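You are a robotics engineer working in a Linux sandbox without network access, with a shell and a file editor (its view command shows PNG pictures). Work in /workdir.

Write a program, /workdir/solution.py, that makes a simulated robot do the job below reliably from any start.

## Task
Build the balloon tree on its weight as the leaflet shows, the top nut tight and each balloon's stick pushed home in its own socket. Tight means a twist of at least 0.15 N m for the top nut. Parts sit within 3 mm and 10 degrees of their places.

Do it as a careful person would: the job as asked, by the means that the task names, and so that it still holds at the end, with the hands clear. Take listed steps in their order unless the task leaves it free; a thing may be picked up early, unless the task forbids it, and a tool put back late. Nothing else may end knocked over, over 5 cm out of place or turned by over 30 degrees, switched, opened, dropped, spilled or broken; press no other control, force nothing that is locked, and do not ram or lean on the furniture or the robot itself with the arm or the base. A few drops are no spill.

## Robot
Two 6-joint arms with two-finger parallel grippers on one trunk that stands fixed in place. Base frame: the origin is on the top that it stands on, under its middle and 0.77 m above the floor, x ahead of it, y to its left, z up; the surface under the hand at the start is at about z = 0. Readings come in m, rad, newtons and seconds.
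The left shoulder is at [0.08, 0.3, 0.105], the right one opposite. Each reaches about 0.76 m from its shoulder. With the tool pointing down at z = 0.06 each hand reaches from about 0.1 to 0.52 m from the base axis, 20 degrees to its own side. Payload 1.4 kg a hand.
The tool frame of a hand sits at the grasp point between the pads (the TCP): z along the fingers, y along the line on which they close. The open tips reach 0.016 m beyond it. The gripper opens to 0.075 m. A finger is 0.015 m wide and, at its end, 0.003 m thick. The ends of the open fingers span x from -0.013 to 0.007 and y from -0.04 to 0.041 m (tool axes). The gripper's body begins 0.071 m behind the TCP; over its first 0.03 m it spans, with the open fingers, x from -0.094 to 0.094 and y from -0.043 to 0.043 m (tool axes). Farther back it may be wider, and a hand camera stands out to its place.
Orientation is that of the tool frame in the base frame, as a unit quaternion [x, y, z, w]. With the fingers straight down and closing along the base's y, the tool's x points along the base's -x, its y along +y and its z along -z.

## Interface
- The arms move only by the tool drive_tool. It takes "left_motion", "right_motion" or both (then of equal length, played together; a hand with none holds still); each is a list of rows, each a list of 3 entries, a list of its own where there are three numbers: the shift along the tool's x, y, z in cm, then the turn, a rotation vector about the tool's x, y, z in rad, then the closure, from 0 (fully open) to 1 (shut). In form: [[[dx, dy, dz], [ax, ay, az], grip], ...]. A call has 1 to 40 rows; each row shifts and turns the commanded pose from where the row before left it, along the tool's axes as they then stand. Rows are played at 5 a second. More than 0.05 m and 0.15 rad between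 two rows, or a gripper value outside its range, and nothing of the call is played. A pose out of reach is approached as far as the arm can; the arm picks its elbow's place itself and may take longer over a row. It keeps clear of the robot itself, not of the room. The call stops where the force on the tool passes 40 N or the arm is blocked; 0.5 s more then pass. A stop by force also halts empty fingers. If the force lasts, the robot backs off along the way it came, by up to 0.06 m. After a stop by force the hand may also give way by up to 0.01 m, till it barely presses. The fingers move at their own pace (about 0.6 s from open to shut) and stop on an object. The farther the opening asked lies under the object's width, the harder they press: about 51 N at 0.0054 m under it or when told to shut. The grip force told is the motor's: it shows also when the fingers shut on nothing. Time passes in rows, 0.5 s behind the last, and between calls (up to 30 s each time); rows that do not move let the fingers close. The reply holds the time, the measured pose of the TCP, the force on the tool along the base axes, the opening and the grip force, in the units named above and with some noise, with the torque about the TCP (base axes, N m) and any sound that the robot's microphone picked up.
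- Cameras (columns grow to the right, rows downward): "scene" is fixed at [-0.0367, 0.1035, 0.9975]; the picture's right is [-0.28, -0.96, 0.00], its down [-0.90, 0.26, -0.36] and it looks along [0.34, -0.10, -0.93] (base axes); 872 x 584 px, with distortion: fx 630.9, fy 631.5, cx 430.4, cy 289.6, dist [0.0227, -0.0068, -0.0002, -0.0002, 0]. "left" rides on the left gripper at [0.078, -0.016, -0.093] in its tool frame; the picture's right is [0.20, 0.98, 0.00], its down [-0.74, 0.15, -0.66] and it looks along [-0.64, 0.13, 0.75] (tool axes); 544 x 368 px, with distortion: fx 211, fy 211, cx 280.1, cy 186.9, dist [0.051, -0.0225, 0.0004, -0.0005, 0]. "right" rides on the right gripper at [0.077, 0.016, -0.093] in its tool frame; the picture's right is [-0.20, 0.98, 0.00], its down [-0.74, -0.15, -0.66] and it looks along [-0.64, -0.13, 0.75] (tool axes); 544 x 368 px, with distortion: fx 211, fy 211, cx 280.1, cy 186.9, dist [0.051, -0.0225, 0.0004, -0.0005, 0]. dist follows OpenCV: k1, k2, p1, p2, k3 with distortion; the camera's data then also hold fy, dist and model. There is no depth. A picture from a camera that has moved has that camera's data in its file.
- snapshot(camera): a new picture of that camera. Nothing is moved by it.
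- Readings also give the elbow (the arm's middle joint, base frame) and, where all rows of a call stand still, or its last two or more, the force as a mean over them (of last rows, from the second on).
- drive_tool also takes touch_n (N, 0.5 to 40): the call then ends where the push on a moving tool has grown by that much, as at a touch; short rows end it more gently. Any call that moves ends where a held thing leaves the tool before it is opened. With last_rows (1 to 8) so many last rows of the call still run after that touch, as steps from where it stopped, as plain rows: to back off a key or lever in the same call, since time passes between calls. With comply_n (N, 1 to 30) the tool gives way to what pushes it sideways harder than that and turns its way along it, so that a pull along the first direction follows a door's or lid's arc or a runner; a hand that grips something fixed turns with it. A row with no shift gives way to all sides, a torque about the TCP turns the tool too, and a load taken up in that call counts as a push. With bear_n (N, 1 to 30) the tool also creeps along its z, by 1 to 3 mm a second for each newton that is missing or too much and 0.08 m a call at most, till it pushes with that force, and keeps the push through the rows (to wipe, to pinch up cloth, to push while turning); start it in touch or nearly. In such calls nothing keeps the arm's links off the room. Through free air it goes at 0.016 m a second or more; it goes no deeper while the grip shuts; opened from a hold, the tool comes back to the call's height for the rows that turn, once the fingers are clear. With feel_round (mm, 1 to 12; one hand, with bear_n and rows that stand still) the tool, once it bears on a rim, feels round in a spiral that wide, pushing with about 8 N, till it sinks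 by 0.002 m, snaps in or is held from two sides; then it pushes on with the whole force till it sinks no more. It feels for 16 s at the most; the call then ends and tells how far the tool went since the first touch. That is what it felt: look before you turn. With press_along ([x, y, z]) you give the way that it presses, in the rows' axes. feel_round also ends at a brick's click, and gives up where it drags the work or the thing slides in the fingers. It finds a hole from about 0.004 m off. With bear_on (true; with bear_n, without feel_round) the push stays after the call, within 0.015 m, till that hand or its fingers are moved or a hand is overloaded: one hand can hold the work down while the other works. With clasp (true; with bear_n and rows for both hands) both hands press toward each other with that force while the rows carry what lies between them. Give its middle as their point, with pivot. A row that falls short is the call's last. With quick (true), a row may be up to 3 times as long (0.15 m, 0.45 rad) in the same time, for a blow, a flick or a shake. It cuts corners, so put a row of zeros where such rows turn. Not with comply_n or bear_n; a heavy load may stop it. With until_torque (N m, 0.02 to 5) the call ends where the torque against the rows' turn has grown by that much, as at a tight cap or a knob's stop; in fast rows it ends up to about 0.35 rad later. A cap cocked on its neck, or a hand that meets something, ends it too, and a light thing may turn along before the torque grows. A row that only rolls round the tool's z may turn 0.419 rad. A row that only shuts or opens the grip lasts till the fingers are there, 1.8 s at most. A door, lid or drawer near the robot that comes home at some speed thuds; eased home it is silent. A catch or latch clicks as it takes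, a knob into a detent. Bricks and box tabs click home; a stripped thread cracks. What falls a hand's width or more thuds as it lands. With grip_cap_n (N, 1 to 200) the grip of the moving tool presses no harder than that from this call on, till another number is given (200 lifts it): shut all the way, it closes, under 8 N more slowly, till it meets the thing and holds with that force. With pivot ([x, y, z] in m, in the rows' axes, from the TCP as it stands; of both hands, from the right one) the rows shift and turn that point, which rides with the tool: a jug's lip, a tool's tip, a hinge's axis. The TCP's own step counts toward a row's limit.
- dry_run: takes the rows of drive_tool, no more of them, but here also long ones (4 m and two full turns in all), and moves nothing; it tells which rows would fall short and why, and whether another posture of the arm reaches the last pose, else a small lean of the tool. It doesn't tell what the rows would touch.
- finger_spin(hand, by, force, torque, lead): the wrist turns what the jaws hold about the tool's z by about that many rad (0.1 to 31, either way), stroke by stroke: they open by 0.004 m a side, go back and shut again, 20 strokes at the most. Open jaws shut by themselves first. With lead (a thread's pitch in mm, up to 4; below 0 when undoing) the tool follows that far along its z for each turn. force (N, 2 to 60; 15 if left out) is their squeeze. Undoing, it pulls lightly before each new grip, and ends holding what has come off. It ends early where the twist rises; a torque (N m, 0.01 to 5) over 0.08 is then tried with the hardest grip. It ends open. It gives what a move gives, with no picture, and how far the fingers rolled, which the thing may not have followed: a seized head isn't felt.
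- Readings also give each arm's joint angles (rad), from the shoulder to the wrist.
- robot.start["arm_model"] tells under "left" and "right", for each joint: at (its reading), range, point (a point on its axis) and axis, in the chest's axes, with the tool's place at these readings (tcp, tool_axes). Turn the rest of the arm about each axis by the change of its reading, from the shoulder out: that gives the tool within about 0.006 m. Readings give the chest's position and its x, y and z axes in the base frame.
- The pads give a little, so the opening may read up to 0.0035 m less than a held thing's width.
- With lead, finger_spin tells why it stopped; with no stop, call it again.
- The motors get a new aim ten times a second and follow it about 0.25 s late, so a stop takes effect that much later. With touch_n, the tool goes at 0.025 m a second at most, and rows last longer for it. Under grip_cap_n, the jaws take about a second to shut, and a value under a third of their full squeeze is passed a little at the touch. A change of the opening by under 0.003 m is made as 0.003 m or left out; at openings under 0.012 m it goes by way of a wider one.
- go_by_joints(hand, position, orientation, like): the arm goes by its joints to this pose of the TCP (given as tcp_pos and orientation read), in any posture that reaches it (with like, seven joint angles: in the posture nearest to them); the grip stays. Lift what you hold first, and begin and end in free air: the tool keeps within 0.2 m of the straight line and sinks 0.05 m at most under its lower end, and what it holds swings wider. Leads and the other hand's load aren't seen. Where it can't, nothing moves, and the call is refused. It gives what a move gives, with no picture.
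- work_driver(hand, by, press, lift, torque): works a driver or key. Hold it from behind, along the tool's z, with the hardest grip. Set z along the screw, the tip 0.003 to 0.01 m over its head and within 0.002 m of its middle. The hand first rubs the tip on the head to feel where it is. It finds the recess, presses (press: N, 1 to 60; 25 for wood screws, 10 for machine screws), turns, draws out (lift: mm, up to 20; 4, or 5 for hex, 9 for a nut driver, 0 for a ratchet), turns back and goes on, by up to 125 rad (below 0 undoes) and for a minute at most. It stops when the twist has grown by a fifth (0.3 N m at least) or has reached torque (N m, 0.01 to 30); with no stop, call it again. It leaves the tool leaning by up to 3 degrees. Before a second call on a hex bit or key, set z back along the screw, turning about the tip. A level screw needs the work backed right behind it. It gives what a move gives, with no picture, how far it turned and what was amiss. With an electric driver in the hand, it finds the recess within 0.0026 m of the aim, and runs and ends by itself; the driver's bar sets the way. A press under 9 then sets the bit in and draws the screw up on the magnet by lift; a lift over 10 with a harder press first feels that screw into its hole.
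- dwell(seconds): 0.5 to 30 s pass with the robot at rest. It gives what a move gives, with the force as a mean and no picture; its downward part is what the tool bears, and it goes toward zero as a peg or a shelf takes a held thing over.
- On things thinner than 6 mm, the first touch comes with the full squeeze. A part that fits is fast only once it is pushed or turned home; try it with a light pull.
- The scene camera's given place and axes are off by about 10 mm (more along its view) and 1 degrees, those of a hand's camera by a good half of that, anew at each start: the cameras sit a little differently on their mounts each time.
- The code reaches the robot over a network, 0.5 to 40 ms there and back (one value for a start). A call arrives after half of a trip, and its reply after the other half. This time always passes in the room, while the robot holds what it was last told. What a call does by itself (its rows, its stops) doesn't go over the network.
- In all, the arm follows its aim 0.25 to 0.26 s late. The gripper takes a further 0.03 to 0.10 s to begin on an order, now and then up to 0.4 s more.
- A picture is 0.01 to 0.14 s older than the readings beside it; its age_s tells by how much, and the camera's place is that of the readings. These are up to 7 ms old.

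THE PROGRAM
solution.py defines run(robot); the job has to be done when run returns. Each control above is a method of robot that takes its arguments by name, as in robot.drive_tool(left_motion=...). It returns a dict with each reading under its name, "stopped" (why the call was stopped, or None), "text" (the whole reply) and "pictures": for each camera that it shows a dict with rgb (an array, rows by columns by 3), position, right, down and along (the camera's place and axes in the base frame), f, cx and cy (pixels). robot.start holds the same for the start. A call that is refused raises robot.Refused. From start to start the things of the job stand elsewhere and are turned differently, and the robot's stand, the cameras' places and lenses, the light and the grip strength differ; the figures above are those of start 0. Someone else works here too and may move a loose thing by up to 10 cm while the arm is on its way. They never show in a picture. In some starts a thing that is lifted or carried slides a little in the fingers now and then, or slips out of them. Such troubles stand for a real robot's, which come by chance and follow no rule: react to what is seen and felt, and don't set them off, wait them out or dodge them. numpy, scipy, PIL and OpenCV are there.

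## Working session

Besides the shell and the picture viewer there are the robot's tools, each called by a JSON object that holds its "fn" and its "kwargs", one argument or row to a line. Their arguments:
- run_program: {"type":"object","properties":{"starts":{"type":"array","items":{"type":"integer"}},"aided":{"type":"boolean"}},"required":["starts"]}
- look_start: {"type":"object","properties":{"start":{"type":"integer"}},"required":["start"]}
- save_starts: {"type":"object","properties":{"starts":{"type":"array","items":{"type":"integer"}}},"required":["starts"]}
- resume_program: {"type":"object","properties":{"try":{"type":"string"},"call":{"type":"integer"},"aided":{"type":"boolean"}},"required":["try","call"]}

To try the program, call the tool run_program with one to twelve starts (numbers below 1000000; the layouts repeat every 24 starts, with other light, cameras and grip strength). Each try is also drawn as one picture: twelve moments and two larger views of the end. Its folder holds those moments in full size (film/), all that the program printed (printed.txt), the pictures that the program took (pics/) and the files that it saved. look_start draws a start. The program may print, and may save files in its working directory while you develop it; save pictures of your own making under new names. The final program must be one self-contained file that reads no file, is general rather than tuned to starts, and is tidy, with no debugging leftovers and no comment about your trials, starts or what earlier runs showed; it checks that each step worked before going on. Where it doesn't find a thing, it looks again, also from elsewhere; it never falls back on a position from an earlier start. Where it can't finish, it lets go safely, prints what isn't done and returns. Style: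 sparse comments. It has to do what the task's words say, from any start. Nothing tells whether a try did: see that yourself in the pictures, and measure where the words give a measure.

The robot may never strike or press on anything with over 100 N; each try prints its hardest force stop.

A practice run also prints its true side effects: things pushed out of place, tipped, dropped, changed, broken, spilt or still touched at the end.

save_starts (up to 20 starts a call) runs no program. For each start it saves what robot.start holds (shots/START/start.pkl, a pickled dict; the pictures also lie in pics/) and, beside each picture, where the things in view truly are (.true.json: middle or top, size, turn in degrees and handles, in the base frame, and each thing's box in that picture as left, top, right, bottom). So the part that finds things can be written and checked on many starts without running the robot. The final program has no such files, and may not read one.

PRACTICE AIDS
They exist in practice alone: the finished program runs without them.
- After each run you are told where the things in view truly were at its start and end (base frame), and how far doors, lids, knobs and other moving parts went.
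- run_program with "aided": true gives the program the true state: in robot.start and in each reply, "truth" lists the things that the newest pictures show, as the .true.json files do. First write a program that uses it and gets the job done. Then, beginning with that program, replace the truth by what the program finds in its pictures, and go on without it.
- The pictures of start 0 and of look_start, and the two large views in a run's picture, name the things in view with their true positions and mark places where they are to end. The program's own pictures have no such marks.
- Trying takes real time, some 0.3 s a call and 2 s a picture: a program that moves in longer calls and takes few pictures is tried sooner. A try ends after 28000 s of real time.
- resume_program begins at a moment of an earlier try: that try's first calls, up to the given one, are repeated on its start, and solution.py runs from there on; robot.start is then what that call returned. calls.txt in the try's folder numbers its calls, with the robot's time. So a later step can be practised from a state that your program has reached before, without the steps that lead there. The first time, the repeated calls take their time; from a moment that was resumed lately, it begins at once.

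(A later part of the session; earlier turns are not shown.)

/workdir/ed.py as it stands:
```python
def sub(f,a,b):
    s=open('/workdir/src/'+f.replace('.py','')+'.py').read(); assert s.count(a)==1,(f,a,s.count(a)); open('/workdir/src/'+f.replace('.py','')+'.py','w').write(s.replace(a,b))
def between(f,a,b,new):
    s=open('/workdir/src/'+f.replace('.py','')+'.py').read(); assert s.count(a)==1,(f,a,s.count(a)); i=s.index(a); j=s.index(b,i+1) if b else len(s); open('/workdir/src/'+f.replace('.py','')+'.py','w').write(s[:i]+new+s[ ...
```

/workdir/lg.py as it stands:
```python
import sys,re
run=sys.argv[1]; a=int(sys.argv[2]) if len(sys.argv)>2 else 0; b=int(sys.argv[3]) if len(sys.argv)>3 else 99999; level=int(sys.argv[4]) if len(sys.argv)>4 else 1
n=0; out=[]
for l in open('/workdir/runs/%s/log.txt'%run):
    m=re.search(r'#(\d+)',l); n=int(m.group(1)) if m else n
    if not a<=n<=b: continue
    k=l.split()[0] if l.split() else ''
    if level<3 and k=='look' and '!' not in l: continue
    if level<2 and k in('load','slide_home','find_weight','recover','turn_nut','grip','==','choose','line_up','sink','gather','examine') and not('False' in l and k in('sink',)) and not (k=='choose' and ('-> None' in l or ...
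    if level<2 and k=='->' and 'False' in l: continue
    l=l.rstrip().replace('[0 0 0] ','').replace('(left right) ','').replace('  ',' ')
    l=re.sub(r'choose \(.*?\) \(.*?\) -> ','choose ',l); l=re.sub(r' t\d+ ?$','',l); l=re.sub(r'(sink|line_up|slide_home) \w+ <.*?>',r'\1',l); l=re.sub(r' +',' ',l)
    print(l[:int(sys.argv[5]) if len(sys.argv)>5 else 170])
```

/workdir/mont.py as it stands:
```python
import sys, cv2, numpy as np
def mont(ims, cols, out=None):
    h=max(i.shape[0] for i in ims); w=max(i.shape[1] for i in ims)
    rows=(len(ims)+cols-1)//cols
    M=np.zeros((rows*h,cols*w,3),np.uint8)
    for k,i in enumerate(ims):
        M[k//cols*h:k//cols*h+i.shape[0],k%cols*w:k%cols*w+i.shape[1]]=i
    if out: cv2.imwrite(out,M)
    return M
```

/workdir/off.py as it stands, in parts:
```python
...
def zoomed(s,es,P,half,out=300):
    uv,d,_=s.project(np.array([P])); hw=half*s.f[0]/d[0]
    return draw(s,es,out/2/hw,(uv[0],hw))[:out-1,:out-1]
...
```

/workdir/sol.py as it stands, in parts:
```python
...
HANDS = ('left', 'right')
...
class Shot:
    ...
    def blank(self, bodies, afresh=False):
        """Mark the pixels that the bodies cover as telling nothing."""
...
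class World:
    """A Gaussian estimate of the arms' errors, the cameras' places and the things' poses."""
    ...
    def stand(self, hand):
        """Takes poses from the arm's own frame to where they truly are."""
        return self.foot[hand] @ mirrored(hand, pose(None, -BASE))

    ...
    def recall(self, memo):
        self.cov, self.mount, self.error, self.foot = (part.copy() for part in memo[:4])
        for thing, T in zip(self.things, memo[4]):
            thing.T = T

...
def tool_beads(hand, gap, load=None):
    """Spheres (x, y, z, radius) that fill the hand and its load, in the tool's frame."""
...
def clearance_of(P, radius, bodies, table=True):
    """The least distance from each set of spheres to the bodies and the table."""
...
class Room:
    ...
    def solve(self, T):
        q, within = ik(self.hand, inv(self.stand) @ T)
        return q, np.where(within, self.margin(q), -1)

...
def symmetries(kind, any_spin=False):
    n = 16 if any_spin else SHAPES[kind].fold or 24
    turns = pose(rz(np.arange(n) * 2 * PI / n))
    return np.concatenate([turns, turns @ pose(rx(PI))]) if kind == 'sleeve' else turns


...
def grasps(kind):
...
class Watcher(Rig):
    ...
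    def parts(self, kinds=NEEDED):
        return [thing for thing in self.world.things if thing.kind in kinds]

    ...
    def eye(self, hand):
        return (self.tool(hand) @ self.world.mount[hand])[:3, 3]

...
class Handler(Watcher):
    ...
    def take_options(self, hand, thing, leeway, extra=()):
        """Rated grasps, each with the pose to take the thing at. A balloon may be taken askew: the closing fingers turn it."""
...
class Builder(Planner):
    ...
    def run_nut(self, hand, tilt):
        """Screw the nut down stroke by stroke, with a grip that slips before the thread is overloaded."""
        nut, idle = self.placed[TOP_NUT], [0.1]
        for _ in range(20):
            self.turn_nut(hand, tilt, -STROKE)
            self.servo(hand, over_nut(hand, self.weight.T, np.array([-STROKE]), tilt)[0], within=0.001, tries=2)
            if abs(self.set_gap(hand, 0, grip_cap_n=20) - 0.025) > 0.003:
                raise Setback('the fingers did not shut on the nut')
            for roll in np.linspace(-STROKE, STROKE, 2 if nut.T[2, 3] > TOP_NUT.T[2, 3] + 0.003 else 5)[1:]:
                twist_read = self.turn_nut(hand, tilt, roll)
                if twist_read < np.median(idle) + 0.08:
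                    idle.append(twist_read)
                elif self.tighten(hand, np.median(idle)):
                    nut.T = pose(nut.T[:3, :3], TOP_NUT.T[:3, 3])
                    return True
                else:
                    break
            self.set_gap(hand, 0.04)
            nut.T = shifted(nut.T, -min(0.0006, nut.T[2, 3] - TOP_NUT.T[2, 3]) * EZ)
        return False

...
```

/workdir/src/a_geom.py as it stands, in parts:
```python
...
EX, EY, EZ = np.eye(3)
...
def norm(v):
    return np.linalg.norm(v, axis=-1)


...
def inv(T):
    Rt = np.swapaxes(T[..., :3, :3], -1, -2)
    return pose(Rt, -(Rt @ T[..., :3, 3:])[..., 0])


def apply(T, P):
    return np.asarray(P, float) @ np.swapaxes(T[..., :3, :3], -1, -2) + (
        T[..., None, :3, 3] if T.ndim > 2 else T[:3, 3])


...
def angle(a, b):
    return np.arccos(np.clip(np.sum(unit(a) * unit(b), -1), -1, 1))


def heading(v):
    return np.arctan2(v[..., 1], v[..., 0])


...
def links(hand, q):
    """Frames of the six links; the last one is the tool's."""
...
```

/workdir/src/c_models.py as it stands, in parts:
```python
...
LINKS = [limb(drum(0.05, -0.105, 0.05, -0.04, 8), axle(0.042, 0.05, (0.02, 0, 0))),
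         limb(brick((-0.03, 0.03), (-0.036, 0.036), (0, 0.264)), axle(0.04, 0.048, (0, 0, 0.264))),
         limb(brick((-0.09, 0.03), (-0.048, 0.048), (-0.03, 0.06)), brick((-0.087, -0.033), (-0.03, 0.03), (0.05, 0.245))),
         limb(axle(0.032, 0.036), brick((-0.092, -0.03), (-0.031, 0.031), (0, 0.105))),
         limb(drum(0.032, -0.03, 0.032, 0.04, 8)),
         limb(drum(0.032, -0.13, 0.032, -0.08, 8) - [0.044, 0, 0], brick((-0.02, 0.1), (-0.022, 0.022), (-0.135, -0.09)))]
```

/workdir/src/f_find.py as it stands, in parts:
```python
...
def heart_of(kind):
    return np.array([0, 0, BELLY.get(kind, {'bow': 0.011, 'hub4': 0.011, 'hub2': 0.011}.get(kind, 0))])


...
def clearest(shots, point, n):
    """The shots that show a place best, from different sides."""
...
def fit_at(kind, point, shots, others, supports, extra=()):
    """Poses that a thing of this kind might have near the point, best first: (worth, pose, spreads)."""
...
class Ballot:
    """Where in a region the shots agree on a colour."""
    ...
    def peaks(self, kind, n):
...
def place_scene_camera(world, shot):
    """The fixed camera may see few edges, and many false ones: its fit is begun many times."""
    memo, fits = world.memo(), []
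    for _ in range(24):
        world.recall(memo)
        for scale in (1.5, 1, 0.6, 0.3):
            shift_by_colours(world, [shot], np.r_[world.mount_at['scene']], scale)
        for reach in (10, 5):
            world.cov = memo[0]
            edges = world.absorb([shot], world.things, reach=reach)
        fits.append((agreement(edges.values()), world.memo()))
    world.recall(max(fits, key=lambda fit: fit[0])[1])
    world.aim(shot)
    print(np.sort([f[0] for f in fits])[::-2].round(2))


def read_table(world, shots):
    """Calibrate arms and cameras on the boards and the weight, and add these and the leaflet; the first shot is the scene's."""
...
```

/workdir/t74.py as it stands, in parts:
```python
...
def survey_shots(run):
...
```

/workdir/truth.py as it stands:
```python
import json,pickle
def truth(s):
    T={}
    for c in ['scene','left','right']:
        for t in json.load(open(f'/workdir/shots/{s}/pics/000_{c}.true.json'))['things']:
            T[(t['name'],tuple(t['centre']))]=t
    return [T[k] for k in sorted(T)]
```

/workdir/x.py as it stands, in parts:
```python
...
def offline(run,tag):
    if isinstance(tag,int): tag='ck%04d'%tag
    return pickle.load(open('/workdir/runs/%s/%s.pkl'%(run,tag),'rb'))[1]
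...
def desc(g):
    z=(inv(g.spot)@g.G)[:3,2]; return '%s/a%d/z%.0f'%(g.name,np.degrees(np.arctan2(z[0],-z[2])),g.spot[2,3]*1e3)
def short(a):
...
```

```bash
cd /workdir; python - <<'E'
from ed import *
sub('f_find',"    print(np.sort([f[0] for f in fits])[::-2].round(2))\n","")
sub('f_find',"for _ in range(24):\n        world.recall(memo)","for _ in range(20):\n        world.recall(memo)")
E
cat > t80.py <<'E'
from t74 import *
from mont import mont
from off import zoomed
ims=[]
for run,p in (('039_start16',[0.433,-0.323,0.012]),('038_start8',[0.226,-0.168,0.03])):
    S,start,shots=survey_shots(run); w=World(start); read_table(w,shots); known=[(t.shape,t.T) for t in w.things]
    b=Ballot(shots,(0.05,-0.58),(0.62,0.75))
    for s in shots: s.blank(known[2:],afresh=True)
    for q in b.peaks('sleeve',10):
        f=fit_at('sleeve',q,shots,known,known[:2])
        print((q*1e3).round(),'%.2f'%f[0][0] if f else None,end='; ')
    f=fit_at('sleeve',np.array(p),shots,known,known[:2]); print('\ntrue',[round(x[0],2) for x in f])
    v=clearest(shots,np.array(p),8); ims+=[zoomed(s,[],p,.04,196) for s in v]+[np.zeros((195,195,3),np.uint8)]*(8-len(v))
mont(ims,8,'v/a.png')
E
export OMP_NUM_THREADS=1 OPENBLAS_NUM_THREADS=1; python t80.py; python lg.py 039_start13 1040 2000 2 170 | grep -v "==\|recover\|locate"| head -60
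```

```text
[ 274. -356.   12.] 1.09; [ 435. -321.   12.] 0.85; [ 267. -335.   28.] 0.74; [ 582. -195.   12.] None; [ 554. -174.   45.] None; [ 421. -300.   28.] 0.63; [582. 701.  45.] None; [540. 743.  28.] None; [ 50. 589.  28.] None; [435. 288.  45.] None; 
true [np.float64(0.85), np.float64(0.7), np.float64(0.67), np.float64(0.66), np.float64(0.61)]
[435. 211.  45.] 1.13; [407. 211.  28.] 1.16; [365. -48.  12.] 1.17; [414. 190.  45.] 1.17; [435. 183.  45.] 1.09; [456. 204.  28.] 1.13; [ 218. -167.   28.] 0.88; [393. 183.  45.] 1.12; [442. 232.  28.] 1.13; [414. 232.  28.] 1.09; 
true [np.float64(0.86), np.float64(0.67)]
 load teal moved [ 0.1 0.1 -0.2 -0.1 -0.2 0.7] gap30.7 F[0 0 2]
 slide_home -> True rel[-0.2 -0.2 0.6 -0.1 -0.3 -0.2] gap30.7 F[0 0 2] #1043
 -> off [ 0.1 0.3 0.1 -2.1 -2.5 1.6] TRUE weight [290, 20, 64] y-29.0 t0 | teal [154, 299, 12] y23.0 t83 | teal [270, 94, 112] y168.0 t54 cpu3
choose (<left pink heart> pink left stick/a-47/z41 [340 176 5] (body/a-47/z106 [ 460 -100 318])) #1051
take left pink stick/a-47/z41 [340 176 5] 6 #1051
 backed off left [-1. 27. 29.] #1053
 grip left pink stick/a-47/z41 (left) 6 -> gap5.2 F[-3 3 9] #1062
draw_out True steps 3 [ 0.4 0.1 14.5] gap5.2 F[ 5 3 -1] #1065
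load pink moved [ 0.5 0. 0.5 -0.3 -2.2 -0.6] gap4.6 F[ 0 0 -4]
fetched block 52/0.57 board 0/0.00
choose (<left pink heart> pink left held/a-51/z0 None (body/a48/z106 [ 466 -187 272])) #1069
hand_over left body/a48/z106 [ 466 -187 272] #1069
 load pink moved [ 0.8 -0. 0. -0.8 -2. 0.5] gap4.6 F[-11 8 -4]
 load pink moved [ 0.8 -0.7 1. 0. 1.2 1.7] gap4.6 F[-10 6 -4]
 grip right pink body/a48/z106 -> gap30.7 F[-2 -2 0] #1084
 load pink moved [ 1.3 -0. -0.1 -0.7 3. 0. ] gap30.7 F[-2 -1 0]
choose (<left pink heart> pink right held/a50/z0 None None) #1090
put right <left pink heart> #1090
 load pink moved [ 0.3 -0.2 -0.7 -0.4 -0.3 0. ] gap30.7 F[ 1 -1 2]
 line_up -> rel[-0.4 0. 20.3 -0.7 0.4 1.3] gap30.7 F[0 2 3] #1105
 feel_in True -0.4,0.0,2.3 0.0,-0.1,-0.1 -0.4,-0.9,-1.9 0.1,-0.4,-4.7 -0.4,0.3,-8.5 gap30.7 F[-2 0 2] #1109
 sink 0 1 -> True rel[ 0.7 0.3 0.1 0.1 -0.1 0.1] gap30.7 F[-1 -1 6] #1110
 load pink moved [-0. -0.1 -0.2 -0.1 -0. 0. ] gap30.7 F[-2 -2 0]
 slide_home -> True rel[ 0.5 0.3 0.3 0.2 -0.3 -0.1] gap30.7 F[-2 -2 0] #1114
 -> off [ -0.1 0. 0.8 3.6 1.8 -177.7] TRUE weight [290, 20, 64] y-29.0 t0 | pink [309, -51, 109] y172.0 t54 | pink [219, 3, 110] y-41.0 t53 cpu3
choose (<right teal balloon> teal right stick/a119/z41 [172 233 6] (body/a59/z103 [439 122 94])) effort #1122
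take right teal stick/a119/z41 [172 233 6] 200 #1122
 backed off right [ -0. -22. 31.] #1125
 #1131 drive_tool: None | right hand out of reach, approached as far as the arm can: row 1 (row 1: the arm would meet the other arm; short by 0.007 m and 0.017 rad)
 #1133 drive_tool: None | right hand out of reach, approached as far as the arm can: row 1 (row 1: the arm would meet the other arm; short by 0.018 m and 0.017 rad)
 #1135 drive_tool: None | right hand out of reach, approached as far as the arm can: row 1 (row 1: the arm would meet the other arm; short by 0.019 m and 0.017 rad)
 !! the fingers did not shut on the teal (in grip) #1140
examine teal #1147
 gather (. . .) {'teal': 1} -> teal[ 68 254 30]/t96 missing {} #1152
choose None effort #1154
choose (<right teal balloon> teal right stick/a119/z32 [ 68 254 31] (body/a72/z103 [433 -97 95])) spin effort #1154
take right teal stick/a119/z32 [ 68 254 31] 200 #1154
 #1157 drive_tool: None | right hand out of reach, approached as far as the arm can: row 20 (row 20: the arm would meet the other arm; short by 0.009 m and 0.017 rad)
 !! the right arm was held up (in take) #1158
choose None effort #1165
choose (<right teal balloon> teal right stick/a119/z32 [ 68 254 31] (body/a59/z103 [433 -97 95])) spin effort #1165
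take right teal stick/a119/z32 [ 68 254 31] 200 #1165
 #1167 drive_tool: None | right hand out of reach, approached as far as the arm can: row 1 (row 1: the arm would meet the other arm; short by 0.006 m and 0.017 rad)
 !! the right arm was held up (in take) #1168
choose None effort #1175
choose (<right teal balloon> teal right stick/a119/z32 [ 68 254 31] (body/a48/z103 [429 -71 203])) spin effort #1175
take right teal stick/a119/z32 [ 68 254 31] 200 #1175
 #1177 drive_tool: None | right hand out of reach, approached as far as the arm can: row 1 (row 1: the arm would meet the other arm; short by 0.007 m and 0.017 rad)
 #1180 drive_tool: None | right hand out of reach, approached as far as the arm can: row 1 (row 1: the arm would meet the other arm; short by 0.01 m and 0.017 rad)
 #1183 drive_tool: None | right hand out of reach, approached as far as the arm can: row 1 (row 1: the arm would meet the other arm; short by 0.007 m and 0.0 rad)
 #1185 drive_tool: None | right hand out of reach, approached as far as the arm can: row 1 (row 1: the arm would meet the robot's body; short by 0.021 m and 0.017 rad)
 #1187 drive_tool: None | right hand out of reach, approached as far as the arm can: row 1 (row 1: the arm would meet the robot's body; short by 0.018 m and 0.017 rad)
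 !! the fingers did not shut on the teal (in grip) #1192
examine teal #1199
 gather (. . .) {'teal': 1} -> teal[173 234 4]/t83 missing {} #1204
choose None effort #1206
choose (<right teal balloon> teal right stick/a119/z41 [173 234 3] (body/a59/z103 [439 122 94])) spin effort #1206
take right teal stick/a119/z41 [173 234 3] 200 #1206
 #1212 drive_tool: None | right hand out of reach, approached as far as the arm can: row 1 (row 1: the arm would meet the other arm; short by 0.005 m and 0.0 rad)
 #1214 drive_tool: None | right hand out of reach, approached as far as the arm can: row 1 (row 1: the arm would meet the other arm; short by 0.014 m and 0.035 rad)
```

View /workdir/v/a.png

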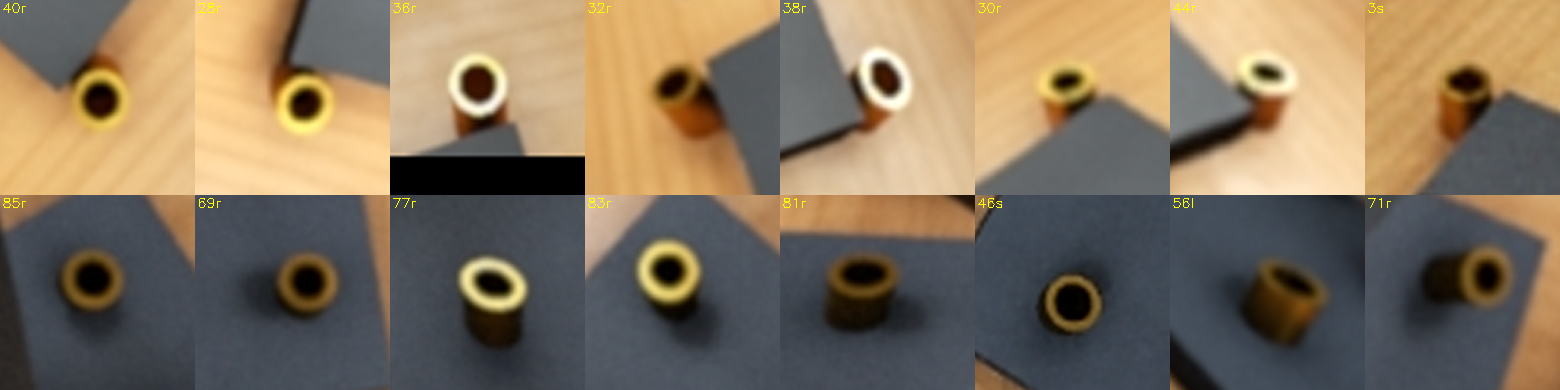

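```bash
cd /workdir; sed -n '/^BASE/,/^def ik/p' src/a_geom.py | head -60; grep -n "Q_LOW\|Q_HIGH" src/a_geom.py; sed -n '/^LINKS/,/^$/p;/^PALM/,/^$/p' src/c_models.py; cat > t81.py <<'E'
from x import *
job=offline('039_start13',1121); t=[t for t in job.parts(['teal']) if t.parent is None][0]
print(short(t.T),apply(t.T,heart_of('teal')), short(job.block.T), heading(job.block.T[:3,0]))
for lee in (0,.001,.002,.004):
    print(lee,{h:[desc(g) for g in job.take_options(h,t,lee)][:6] for h in HANDS})
room=job.room('left',('right',t),laden=False)
rows=[]
for g in grasps('teal'):
    for S in symmetries('teal'):
        T=t.T@S@g.G; q,m=room.solve(T)
        if T[2,2]<-.3:
            B=tool_beads('left',g.opening); fr=[room.stand@F for F in links('left',q)]; hand=apply(fr[5],B[:,:3])
            rows.append((round(float(m),2),desc(g),q.round(2),'env %.0f'%(1e3*clearance_of(hand,B[:,3],room.bodies)),'own %.0f'%(1e3*clearance_of(apply(inv(fr[1]),hand),B[:,3],[(LINKS[1],np.eye(4))],False)),'base %.0f'%(1e3*(norm(hand[:,:2]-fr[0][:2,3])-B[:,3]).min()), np.degrees(angle(T[:3,2],-EZ)).round()))
for r in sorted(rows,key=lambda r:-r[0])[:22]: print(*r)
E
ls runs/039_start13/ck11*; python t81.py
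```

```text
BASE = np.array([0.06, -0.3, 0.105])
UPPER, FOREARM, WRIST = 0.264, np.array([-0.06, 0, 0.245]), 0.074
TCP = np.array([0.044, 0, 0.1663])
Q_LOW = np.array([-2.583, -1.536, 0.035, -1.536, 0.035, -2.059])
Q_HIGH = np.array([3.019, 2.059, 3.054, 1.536, 3.107, 2.059])
MIRROR = np.diag([1., -1, 1, 1])


def mirrored(hand, T):
    return MIRROR @ T @ MIRROR if hand == 'left' else T


def links(hand, q):
    """Frames of the six links; the last one is the tool's."""
    q = np.asarray(q, float)
    R1 = rz(q[..., 0])
    R2 = R1 @ ry(q[..., 1])
    R3 = R2 @ ry(q[..., 2])
    R4 = R3 @ ry(q[..., 3])
    R5 = R4 @ rx(q[..., 4] - PI / 2)
    R6 = R5 @ rz(q[..., 5])
    p2 = BASE + 0.02 * R1[..., 0]
    p3 = p2 + UPPER * R2[..., 2]
    p4 = p3 + R3 @ FOREARM
    p5 = p4 + WRIST * R4[..., 2]
    chain = zip((R1, R2, R3, R4, R5, R6), (BASE, p2, p3, p4, p5, p5 + R6 @ TCP))
    return [mirrored(hand, pose(R, p)) for R, p in chain]


def fk(hand, q):
    return links(hand, q)[5]


def ik(hand, T):
121:Q_LOW = np.array([-2.583, -1.536, 0.035, -1.536, 0.035, -2.059])
122:Q_HIGH = np.array([3.019, 2.059, 3.054, 1.536, 3.107, 2.059])
PALM = limb(brick((-0.094, 0.012), (-0.048, 0.048), (-0.09, -0.063)))
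LINKS = [limb(drum(0.05, -0.105, 0.05, -0.04, 8), axle(0.042, 0.05, (0.02, 0, 0))),
LINKS = [limb(drum(0.05, -0.105, 0.05, -0.04, 8), axle(0.042, 0.05, (0.02, 0, 0))),
         limb(brick((-0.03, 0.03), (-0.036, 0.036), (0, 0.264)), axle(0.04, 0.048, (0, 0, 0.264))),
         limb(brick((-0.03, 0.03), (-0.036, 0.036), (0, 0.264)), axle(0.04, 0.048, (0, 0, 0.264))),
         limb(brick((-0.09, 0.03), (-0.048, 0.048), (-0.03, 0.06)), brick((-0.087, -0.033), (-0.03, 0.03), (0.05, 0.245))),
         limb(brick((-0.09, 0.03), (-0.048, 0.048), (-0.03, 0.06)), brick((-0.087, -0.033), (-0.03, 0.03), (0.05, 0.245))),
         limb(axle(0.032, 0.036), brick((-0.092, -0.03), (-0.031, 0.031), (0, 0.105))),
         limb(axle(0.032, 0.036), brick((-0.092, -0.03), (-0.031, 0.031), (0, 0.105))),
         limb(drum(0.032, -0.03, 0.032, 0.04, 8)),
         limb(drum(0.032, -0.03, 0.032, 0.04, 8)),
         limb(drum(0.032, -0.13, 0.032, -0.08, 8) - [0.044, 0, 0], brick((-0.02, 0.1), (-0.022, 0.022), (-0.135, -0.09)))]
         limb(drum(0.032, -0.13, 0.032, -0.08, 8) - [0.044, 0, 0], brick((-0.02, 0.1), (-0.022, 0.022), (-0.135, -0.09)))]
runs/039_start13/ck1121.pkl
runs/039_start13/ck1140.pkl
runs/039_start13/ck1146.pkl
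runs/039_start13/ck1153.pkl
runs/039_start13/ck1158.pkl
runs/039_start13/ck1164.pkl
runs/039_start13/ck1168.pkl
runs/039_start13/ck1174.pkl
runs/039_start13/ck1192.pkl
runs/039_start13/ck1198.pkl
[172 233   6] [0.1352 0.3308 0.0159] [302 241   0] -1.6185459970091436
0 {'left': [], 'right': []}
0.001 {'left': [], 'right': ['stick/a119/z41', 'stick/a119/z41', 'stick/a131/z41']}
0.002 {'left': ['stick/a-59/z41'], 'right': ['stick/a119/z32', 'stick/a108/z32', 'stick/a119/z41', 'stick/a108/z32', 'stick/a119/z32', 'stick/a119/z41']}
0.004 {'left': ['stick/a-84/z32', 'stick/a84/z32', 'stick/a-59/z32', 'stick/a-59/z32', 'stick/a-72/z32', 'stick/a-72/z32'], 'right': ['stick/a119/z32', 'stick/a119/z32', 'stick/a108/z32', 'stick/a108/z32', 'stick/a119/z41', 'stick/a119/z41']}
0.44 stick/a-119/z32 [ 0.97  0.19  2.41  1.13  1.86 -0.12] env -13 own -14 base 45 37.0
0.44 stick/a-119/z32 [ 0.98  0.19  2.39  1.16  1.85 -0.11] env -8 own -11 base 48 37.0
0.44 stick/a-108/z32 [ 0.67  0.06  2.41  1.14  1.6  -0.56] env -13 own 0 base 67 26.0
0.43 stick/a-108/z32 [ 0.68  0.06  2.39  1.17  1.6  -0.56] env -16 own 0 base 69 26.0
0.42 stick/a-119/z32 [1.22 0.26 2.43 1.16 2.05 0.31] env -12 own -16 base 42 48.0
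0.42 stick/a-119/z41 [ 0.97  0.15  2.43  1.15  1.86 -0.12] env -7 own -18 base 40 37.0
0.42 stick/a-108/z41 [ 0.65  0.03  2.42  1.17  1.61 -0.58] env -7 own 3 base 66 26.0
0.41 stick/a-108/z41 [ 0.65  0.03  2.44  1.14  1.61 -0.58] env -10 own 3 base 65 26.0
0.41 stick/a-119/z41 [ 0.74  0.24  2.36  1.19  1.67 -0.49] env -25 own 1 base 73 37.0
0.4 stick/a-119/z32 [1.2  0.26 2.45 1.13 2.06 0.29] env -17 own -19 base 38 48.0
0.4 stick/a-119/z32 [ 0.76  0.27  2.33  1.2   1.66 -0.48] env -33 own 6 base 79 37.0
0.4 stick/a-119/z41 [ 0.96  0.16  2.45  1.12  1.86 -0.13] env -10 own -21 base 38 37.0
0.4 stick/a-131/z41 [ 0.97  0.4   2.35  1.2   1.88 -0.06] env -24 own -6 base 63 48.0
0.39 stick/a-119/z32 [1.39 0.49 2.42 1.21 2.22 0.75] env -38 own -2 base 51 64.0
0.39 stick/a-84/z32 [ 0.19  0.07  2.4   1.21  1.25 -1.05] env -11 own 22 base 80 34.0
0.39 stick/a-119/z41 [1.39 0.47 2.46 1.19 2.21 0.75] env -37 own -8 base 45 64.0
0.39 stick/a-119/z41 [1.22 0.23 2.46 1.15 2.05 0.31] env -12 own -25 base 34 48.0
0.39 stick/a-131/z41 [1.13 0.46 2.37 1.21 2.04 0.34] env -36 own -7 base 57 56.0
0.39 stick/a-108/z22 [1.58 0.48 2.45 1.21 2.29 0.9 ] env -33 own 5 base 45 67.0
0.38 stick/a-131/z32 [1.13 0.49 2.34 1.22 2.04 0.34] env -37 own 0 base 66 56.0
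0.38 stick/a-131/z32 [ 0.98  0.43  2.31  1.22  1.87 -0.05] env -23 own 0 base 71 48.0
0.38 stick/a-72/z32 [ 0.   -0.02  2.43  1.22  1.16 -1.19] env -7 own 21 base 76 35.0
```

```bash
cd /workdir && wc -l src/*.py && cat exp3.py && cat solution.py && cat src/g_room.py
```

```text
   177 src/a_geom.py
    44 src/b0_paint.py
   140 src/b1_shape.py
   153 src/c_models.py
   165 src/d_sight.py
   223 src/e_world.py
   347 src/f_find.py
   170 src/g_room.py
   250 src/h_arms.py
   173 src/i_plan.py
   235 src/j_watch.py
   240 src/k_job.py
   201 src/l_plan.py
   361 src/m_build.py
    12 src/n_run.py
  2891 total
from x import *
import x
_sh=Builder.slide_home
def slide_home(s,h,p,S,c):
    r=_sh(s,h,p,S,c)
    if r and p.kind=='purple' and s.arms[h].gap<.008 and not getattr(s,'pushed',0) and int(os.getcwd().split('start')[-1])%2==0:
        s.pushed=1; axis=(s.site(p)@S)[:3,2]
        for f in (8,14,20,26,26,0):
            s.lean(h,-f*axis); say('PUSH',f,rel(s,h,p,S),now(s))
        s.world.loosen(s.weight,9*NUDGED); s.check_load(h,c); say('PUSH after',rel(s,h,p,S),true(s,'purple','weight'))
    return r
Builder.slide_home=slide_home
def run(robot):
    TROUBLE[1]=8; WALL[0]=4200; full(robot)
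import sys; sys.path.insert(0,'/workdir')
from exp3 import run


# ---------------------------------------------------------------- keeping clear of things

def beads(a, b, n, radius):
    return np.c_[np.linspace(a, b, n), np.full(n, radius)]


def finger_beads():
    cuts = [(0.016, -0.005, 0.003), (0.011, -0.009, 0.003), (0.006, -0.013, 0.0037), (0, -0.018, 0.0045), (-0.006, -0.023, 0.006),
            (-0.013, -0.028, 0.008), (-0.021, -0.033, 0.0105), (-0.03, -0.04, 0.014), (-0.04, -0.047, 0.019), (-0.05, -0.058, 0.022)]
    out = []
    for z, back, thick in cuts:
        r = min(thick, 0.008) / 2
        out.append(beads([0.007 - r, r, min(z, 0.016 - r)], [back + 0.002, r, min(z, 0.016 - r)], 2 + int(-back / 0.014), r))
        if thick > 0.01:
            out.append([[0.007 - r, thick - r, z, r], [back / 2, thick * 0.7 - r, z, r]])
    return np.vstack(out)


FINGER_BEADS = finger_beads()
HAND_BEADS = np.vstack([beads([x, -0.048, -0.076], [x, 0.048, -0.076], 5, 0.014) for x in (0.002, -0.025, -0.055, -0.082)]
                       + [beads([-0.044, 0, -0.105], [-0.044, 0, -0.166], 3, 0.036)])
CAMERA_BEADS = np.vstack([beads([0.01, 0.005, -0.125], [0.062, 0.014, -0.108], 4, 0.011), [[0.084, 0.017, -0.101, 0.019]]])
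LINK_BEADS = {1: beads([0, 0, 0.07], [0, 0, 0.264], 5, 0.046),
              2: np.vstack([beads([-0.06, 0, 0.07], [-0.06, 0, 0.21], 4, 0.038), [[-0.055, 0, 0.01, 0.052]]]),
              3: np.vstack([[[0, 0, 0, 0.04]], beads([-0.06, 0, 0.025], [-0.06, 0, 0.074], 2, 0.038)])}
FIXTURES = [(limb(drum(0.055, 0, 0.055, 0.09, 8) + [0.03, 0, 0], drum(0.03, 0, 0.03, 0.7, 8) + [0.01, 0, 0]), np.eye(4)),
            (limb(brick((-0.1, 0.7), (-0.95, -0.63), (0, 0.4))), np.eye(4)),
            (limb(brick((0.72, 1), (-1, 1), (0, 1))), np.eye(4))] + [
            (limb(brick((0.02, 0.1), (y - 0.102, y + 0.102), (0, 0.02))), np.eye(4)) for y in (-0.3, 0.3)]


def shape_beads(shape):
    if not hasattr(shape, 'beads'):
        P = np.array(spread_out(np.vstack([shape.corners, shape.P]), 70))
        shape.beads = np.c_[P, np.zeros(len(P))]
    return shape.beads


def tool_beads(hand, gap, load=None):
    """Spheres (x, y, z, radius) that fill the hand and its load, in the tool's frame."""
    finger = FINGER_BEADS + [0, gap / 2, 0, 0]
    parts = [finger, finger * [1, -1, 1, 1], HAND_BEADS, CAMERA_BEADS * [1, -1 if hand == 'left' else 1, 1, 1]]
    if load is not None:
        shape, T = load
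        parts.append(np.c_[apply(T, shape_beads(shape)[:, :3]), shape_beads(shape)[:, 3]])
    return np.vstack(parts)


def hand_bodies(tool, gap):
    return [(FINGER, T) for T in finger_poses(tool, gap)] + [(PALM, tool), (LINKS[5], tool)]


def arm_bodies(frames, gap):
    return hand_bodies(frames[5], gap) + list(zip(LINKS[:5], frames))


def clearance_of(P, radius, bodies, table=True):
    """The least distance from each set of spheres to the bodies and the table."""
    flat = P.reshape(-1, 3)
    d = np.minimum(flat[:, 2], FAR) if table else np.full(len(flat), FAR)
    low, high = flat.min(0), flat.max(0)
    for shape, T in bodies:
        corners = apply(T, shape.corners)
        a, b = corners.min(0) - FAR, corners.max(0) + FAR
        if (a < high).all() and (b > low).all():
            i = np.flatnonzero((flat[:, 1] > a[1]) & (flat[:, 1] < b[1]) & (flat[:, 0] > a[0]) & (flat[:, 0] < b[0]) & (flat[:, 2] < b[2]))
            d[i] = np.minimum(d[i], shape.distance((flat[i] - T[:3, 3]) @ T[:3, :3]))
    return np.minimum((np.where(d < FAR - 1e-6, d, 1).reshape(P.shape[:-1]) - radius).min(-1), 0.06)


def posture_margin(q):
    """How far (rad, roughly) joint readings are from the joints' ends and from folding the arm onto itself."""
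    reach = 0.02 + UPPER * np.sin(q[..., 1]) + (ry(q[..., 1] + q[..., 2]) @ FOREARM)[..., 0] + WRIST * np.sin(q[..., 1:4].sum(-1))
    ends = np.minimum(q - Q_LOW, Q_HIGH - q).min(-1)
    return np.min([ends, 4 * (reach - 0.095), 2.85 - q[..., 2], q[..., 2] - 0.5, 1.35 - np.abs(q[..., 4] - PI / 2)], 0)


class Room:
    """The obstacles for one arm; joint angles here are the true ones, not the readings."""

    def __init__(self, hand, world, bodies, gap, load=None):
        self.hand, self.stand, self.bodies = hand, world.stand(hand), bodies + FIXTURES
        self.offset, self.beads = world.error[hand][:6], tool_beads(hand, gap, load)

    def margin(self, q):
        return posture_margin(q - self.offset)

    def solve(self, T):
        q, within = ik(self.hand, inv(self.stand) @ T)
        return q, np.where(within, self.margin(q), -1)

    def tool(self, q):
        return self.stand @ fk(self.hand, q)

    def clearance(self, q, beads=None):
        q, beads = np.atleast_2d(q), self.beads if beads is None else beads
        if not len(q):
            return np.zeros(0)
        frames = [self.stand @ F for F in links(self.hand, q)]
        hand = apply(frames[5], beads[:, :3])
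        P = np.concatenate([hand] + [apply(frames[k], b[:, :3]) for k, b in LINK_BEADS.items()], 1)
        radius = np.concatenate([beads[:, 3]] + [b[:, 3] + 0.004 for b in LINK_BEADS.values()])
        own = clearance_of((hand - frames[1][:, None, :3, 3]) @ frames[1][:, :3, :3], beads[:, 3], [(LINKS[1], np.eye(4))], False)
        base = (norm(hand[..., :2] - frames[0][:, None, :2, 3]) - beads[:, 3]).min(1) - 0.06
        return np.min([clearance_of(P, radius, self.bodies), own - 0.01, base], 0)

    def apart(self, q, other, other_q):
        """The least distance between this arm's links and any part of another arm."""
        frames = other.stand @ links(other.hand, other_q)
        P = np.vstack([apply(frames[5], other.beads[:, :3])] + [apply(frames[k], b[:, :3]) for k, b in LINK_BEADS.items()])
        radius = np.concatenate([other.beads[:, 3]] + [b[:, 3] for b in LINK_BEADS.values()])
        return clearance_of(P, radius, list(zip(LINKS[:5], self.stand @ links(self.hand, q))), False)

    def passable(self, a, b, ends, margin):
        """Whether the straight way in joint space is free; near the ends of the trip it may be as tight as they are."""
        q = np.linspace(a, b, int(np.abs(b - a).max() / 0.04) + 2)
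        need = np.full(len(q), margin)
        room = np.full(len(q), 0.06)
        for end, clear in ends:
            away = np.abs(q - end).max(1)
            need = np.minimum(need, clear - 0.002 + 0.04 * away)
            room = np.minimum(room, self.margin(end) - 0.02 + 0.3 * away)
        if (self.margin(q) < room).any():
            return False
        return all((self.clearance(q[k]) >= need[k]).all() for k in (slice(2, None, 5), slice(None)))

    def step_out(self, q):
        """A posture near q in which the arm is freer."""
        n, T = 40, self.tool(q)
        size = RNG.uniform(0.3, 1.6)
        turns = Rotation.from_rotvec(RNG.normal(size=(n, 3)) * 0.09 * size).as_matrix()
        shifts = (RNG.normal(size=(n, 3)) * 0.014 + RNG.random((n, 1)) * 0.04 * EZ - RNG.random((n, 1)) * 0.03 * T[:3, 2]) * size
        near = np.vstack([self.solve(pose(None, shifts) @ T @ pose(turns))[0], q + RNG.normal(size=(n // 2, 6)) * 0.1 * size])
        worth = np.minimum(self.clearance(near), 0.15 * self.margin(near) + 0.01) + 0.1 * self.tool(near)[:, 2, 3]
        return near[np.argmax(worth)]

    def route(self, start, goal, margin=0.02, tries=200):
        """Waypoints from start to goal (two trees grown toward each other), or None."""
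        ends = list(zip((start, goal), self.clearance([start, goal])))

        def free(a, b):
            return self.passable(a, b, ends, margin)

        if free(start, goal):
            return [start, goal]
        trees = [[[start]], [[goal]]]
        for k in range(tries):
            mine, other = trees[k % 2], trees[1 - k % 2]
            if k < 16 or k % 6 < 2:
                path = mine[-1 if k < 16 else RNG.integers(len(mine))]
                aim = self.step_out(path[-1])
            else:
                aim = start + RNG.random(6) * (goal - start) + RNG.normal(size=6) * [0.3, 0.3, 0.4, 0.4, 0.4, 0.5] - [0, 0.15, 0.15, 0, 0, 0]
                if k % 6 < 4:
                    aim[1:4] = RNG.uniform([-0.7, 0.7, 0.3], [0, 1.5, 1.4])
                path = min(mine, key=lambda p: norm(p[-1] - aim))
                aim = path[-1] + (aim - path[-1]) * min(1, RNG.uniform(0.3, 1) / norm(aim - path[-1]))
            if not free(path[-1], aim):
                continue
            mine.append(path + [aim])
            for back in sorted(other, key=lambda p: norm(p[-1] - aim))[:2]:
                if free(aim, back[-1]):
                    way = (mine[-1] + back[::-1])[::-1 if k % 2 else 1]
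                    short = [0]
                    while short[-1] < len(way) - 1:
                        short.append(next(j for j in range(len(way) - 1, short[-1], -1) if j == short[-1] + 1 or free(way[short[-1]], way[j])))
                    return [way[j] for j in short]
        return None
```

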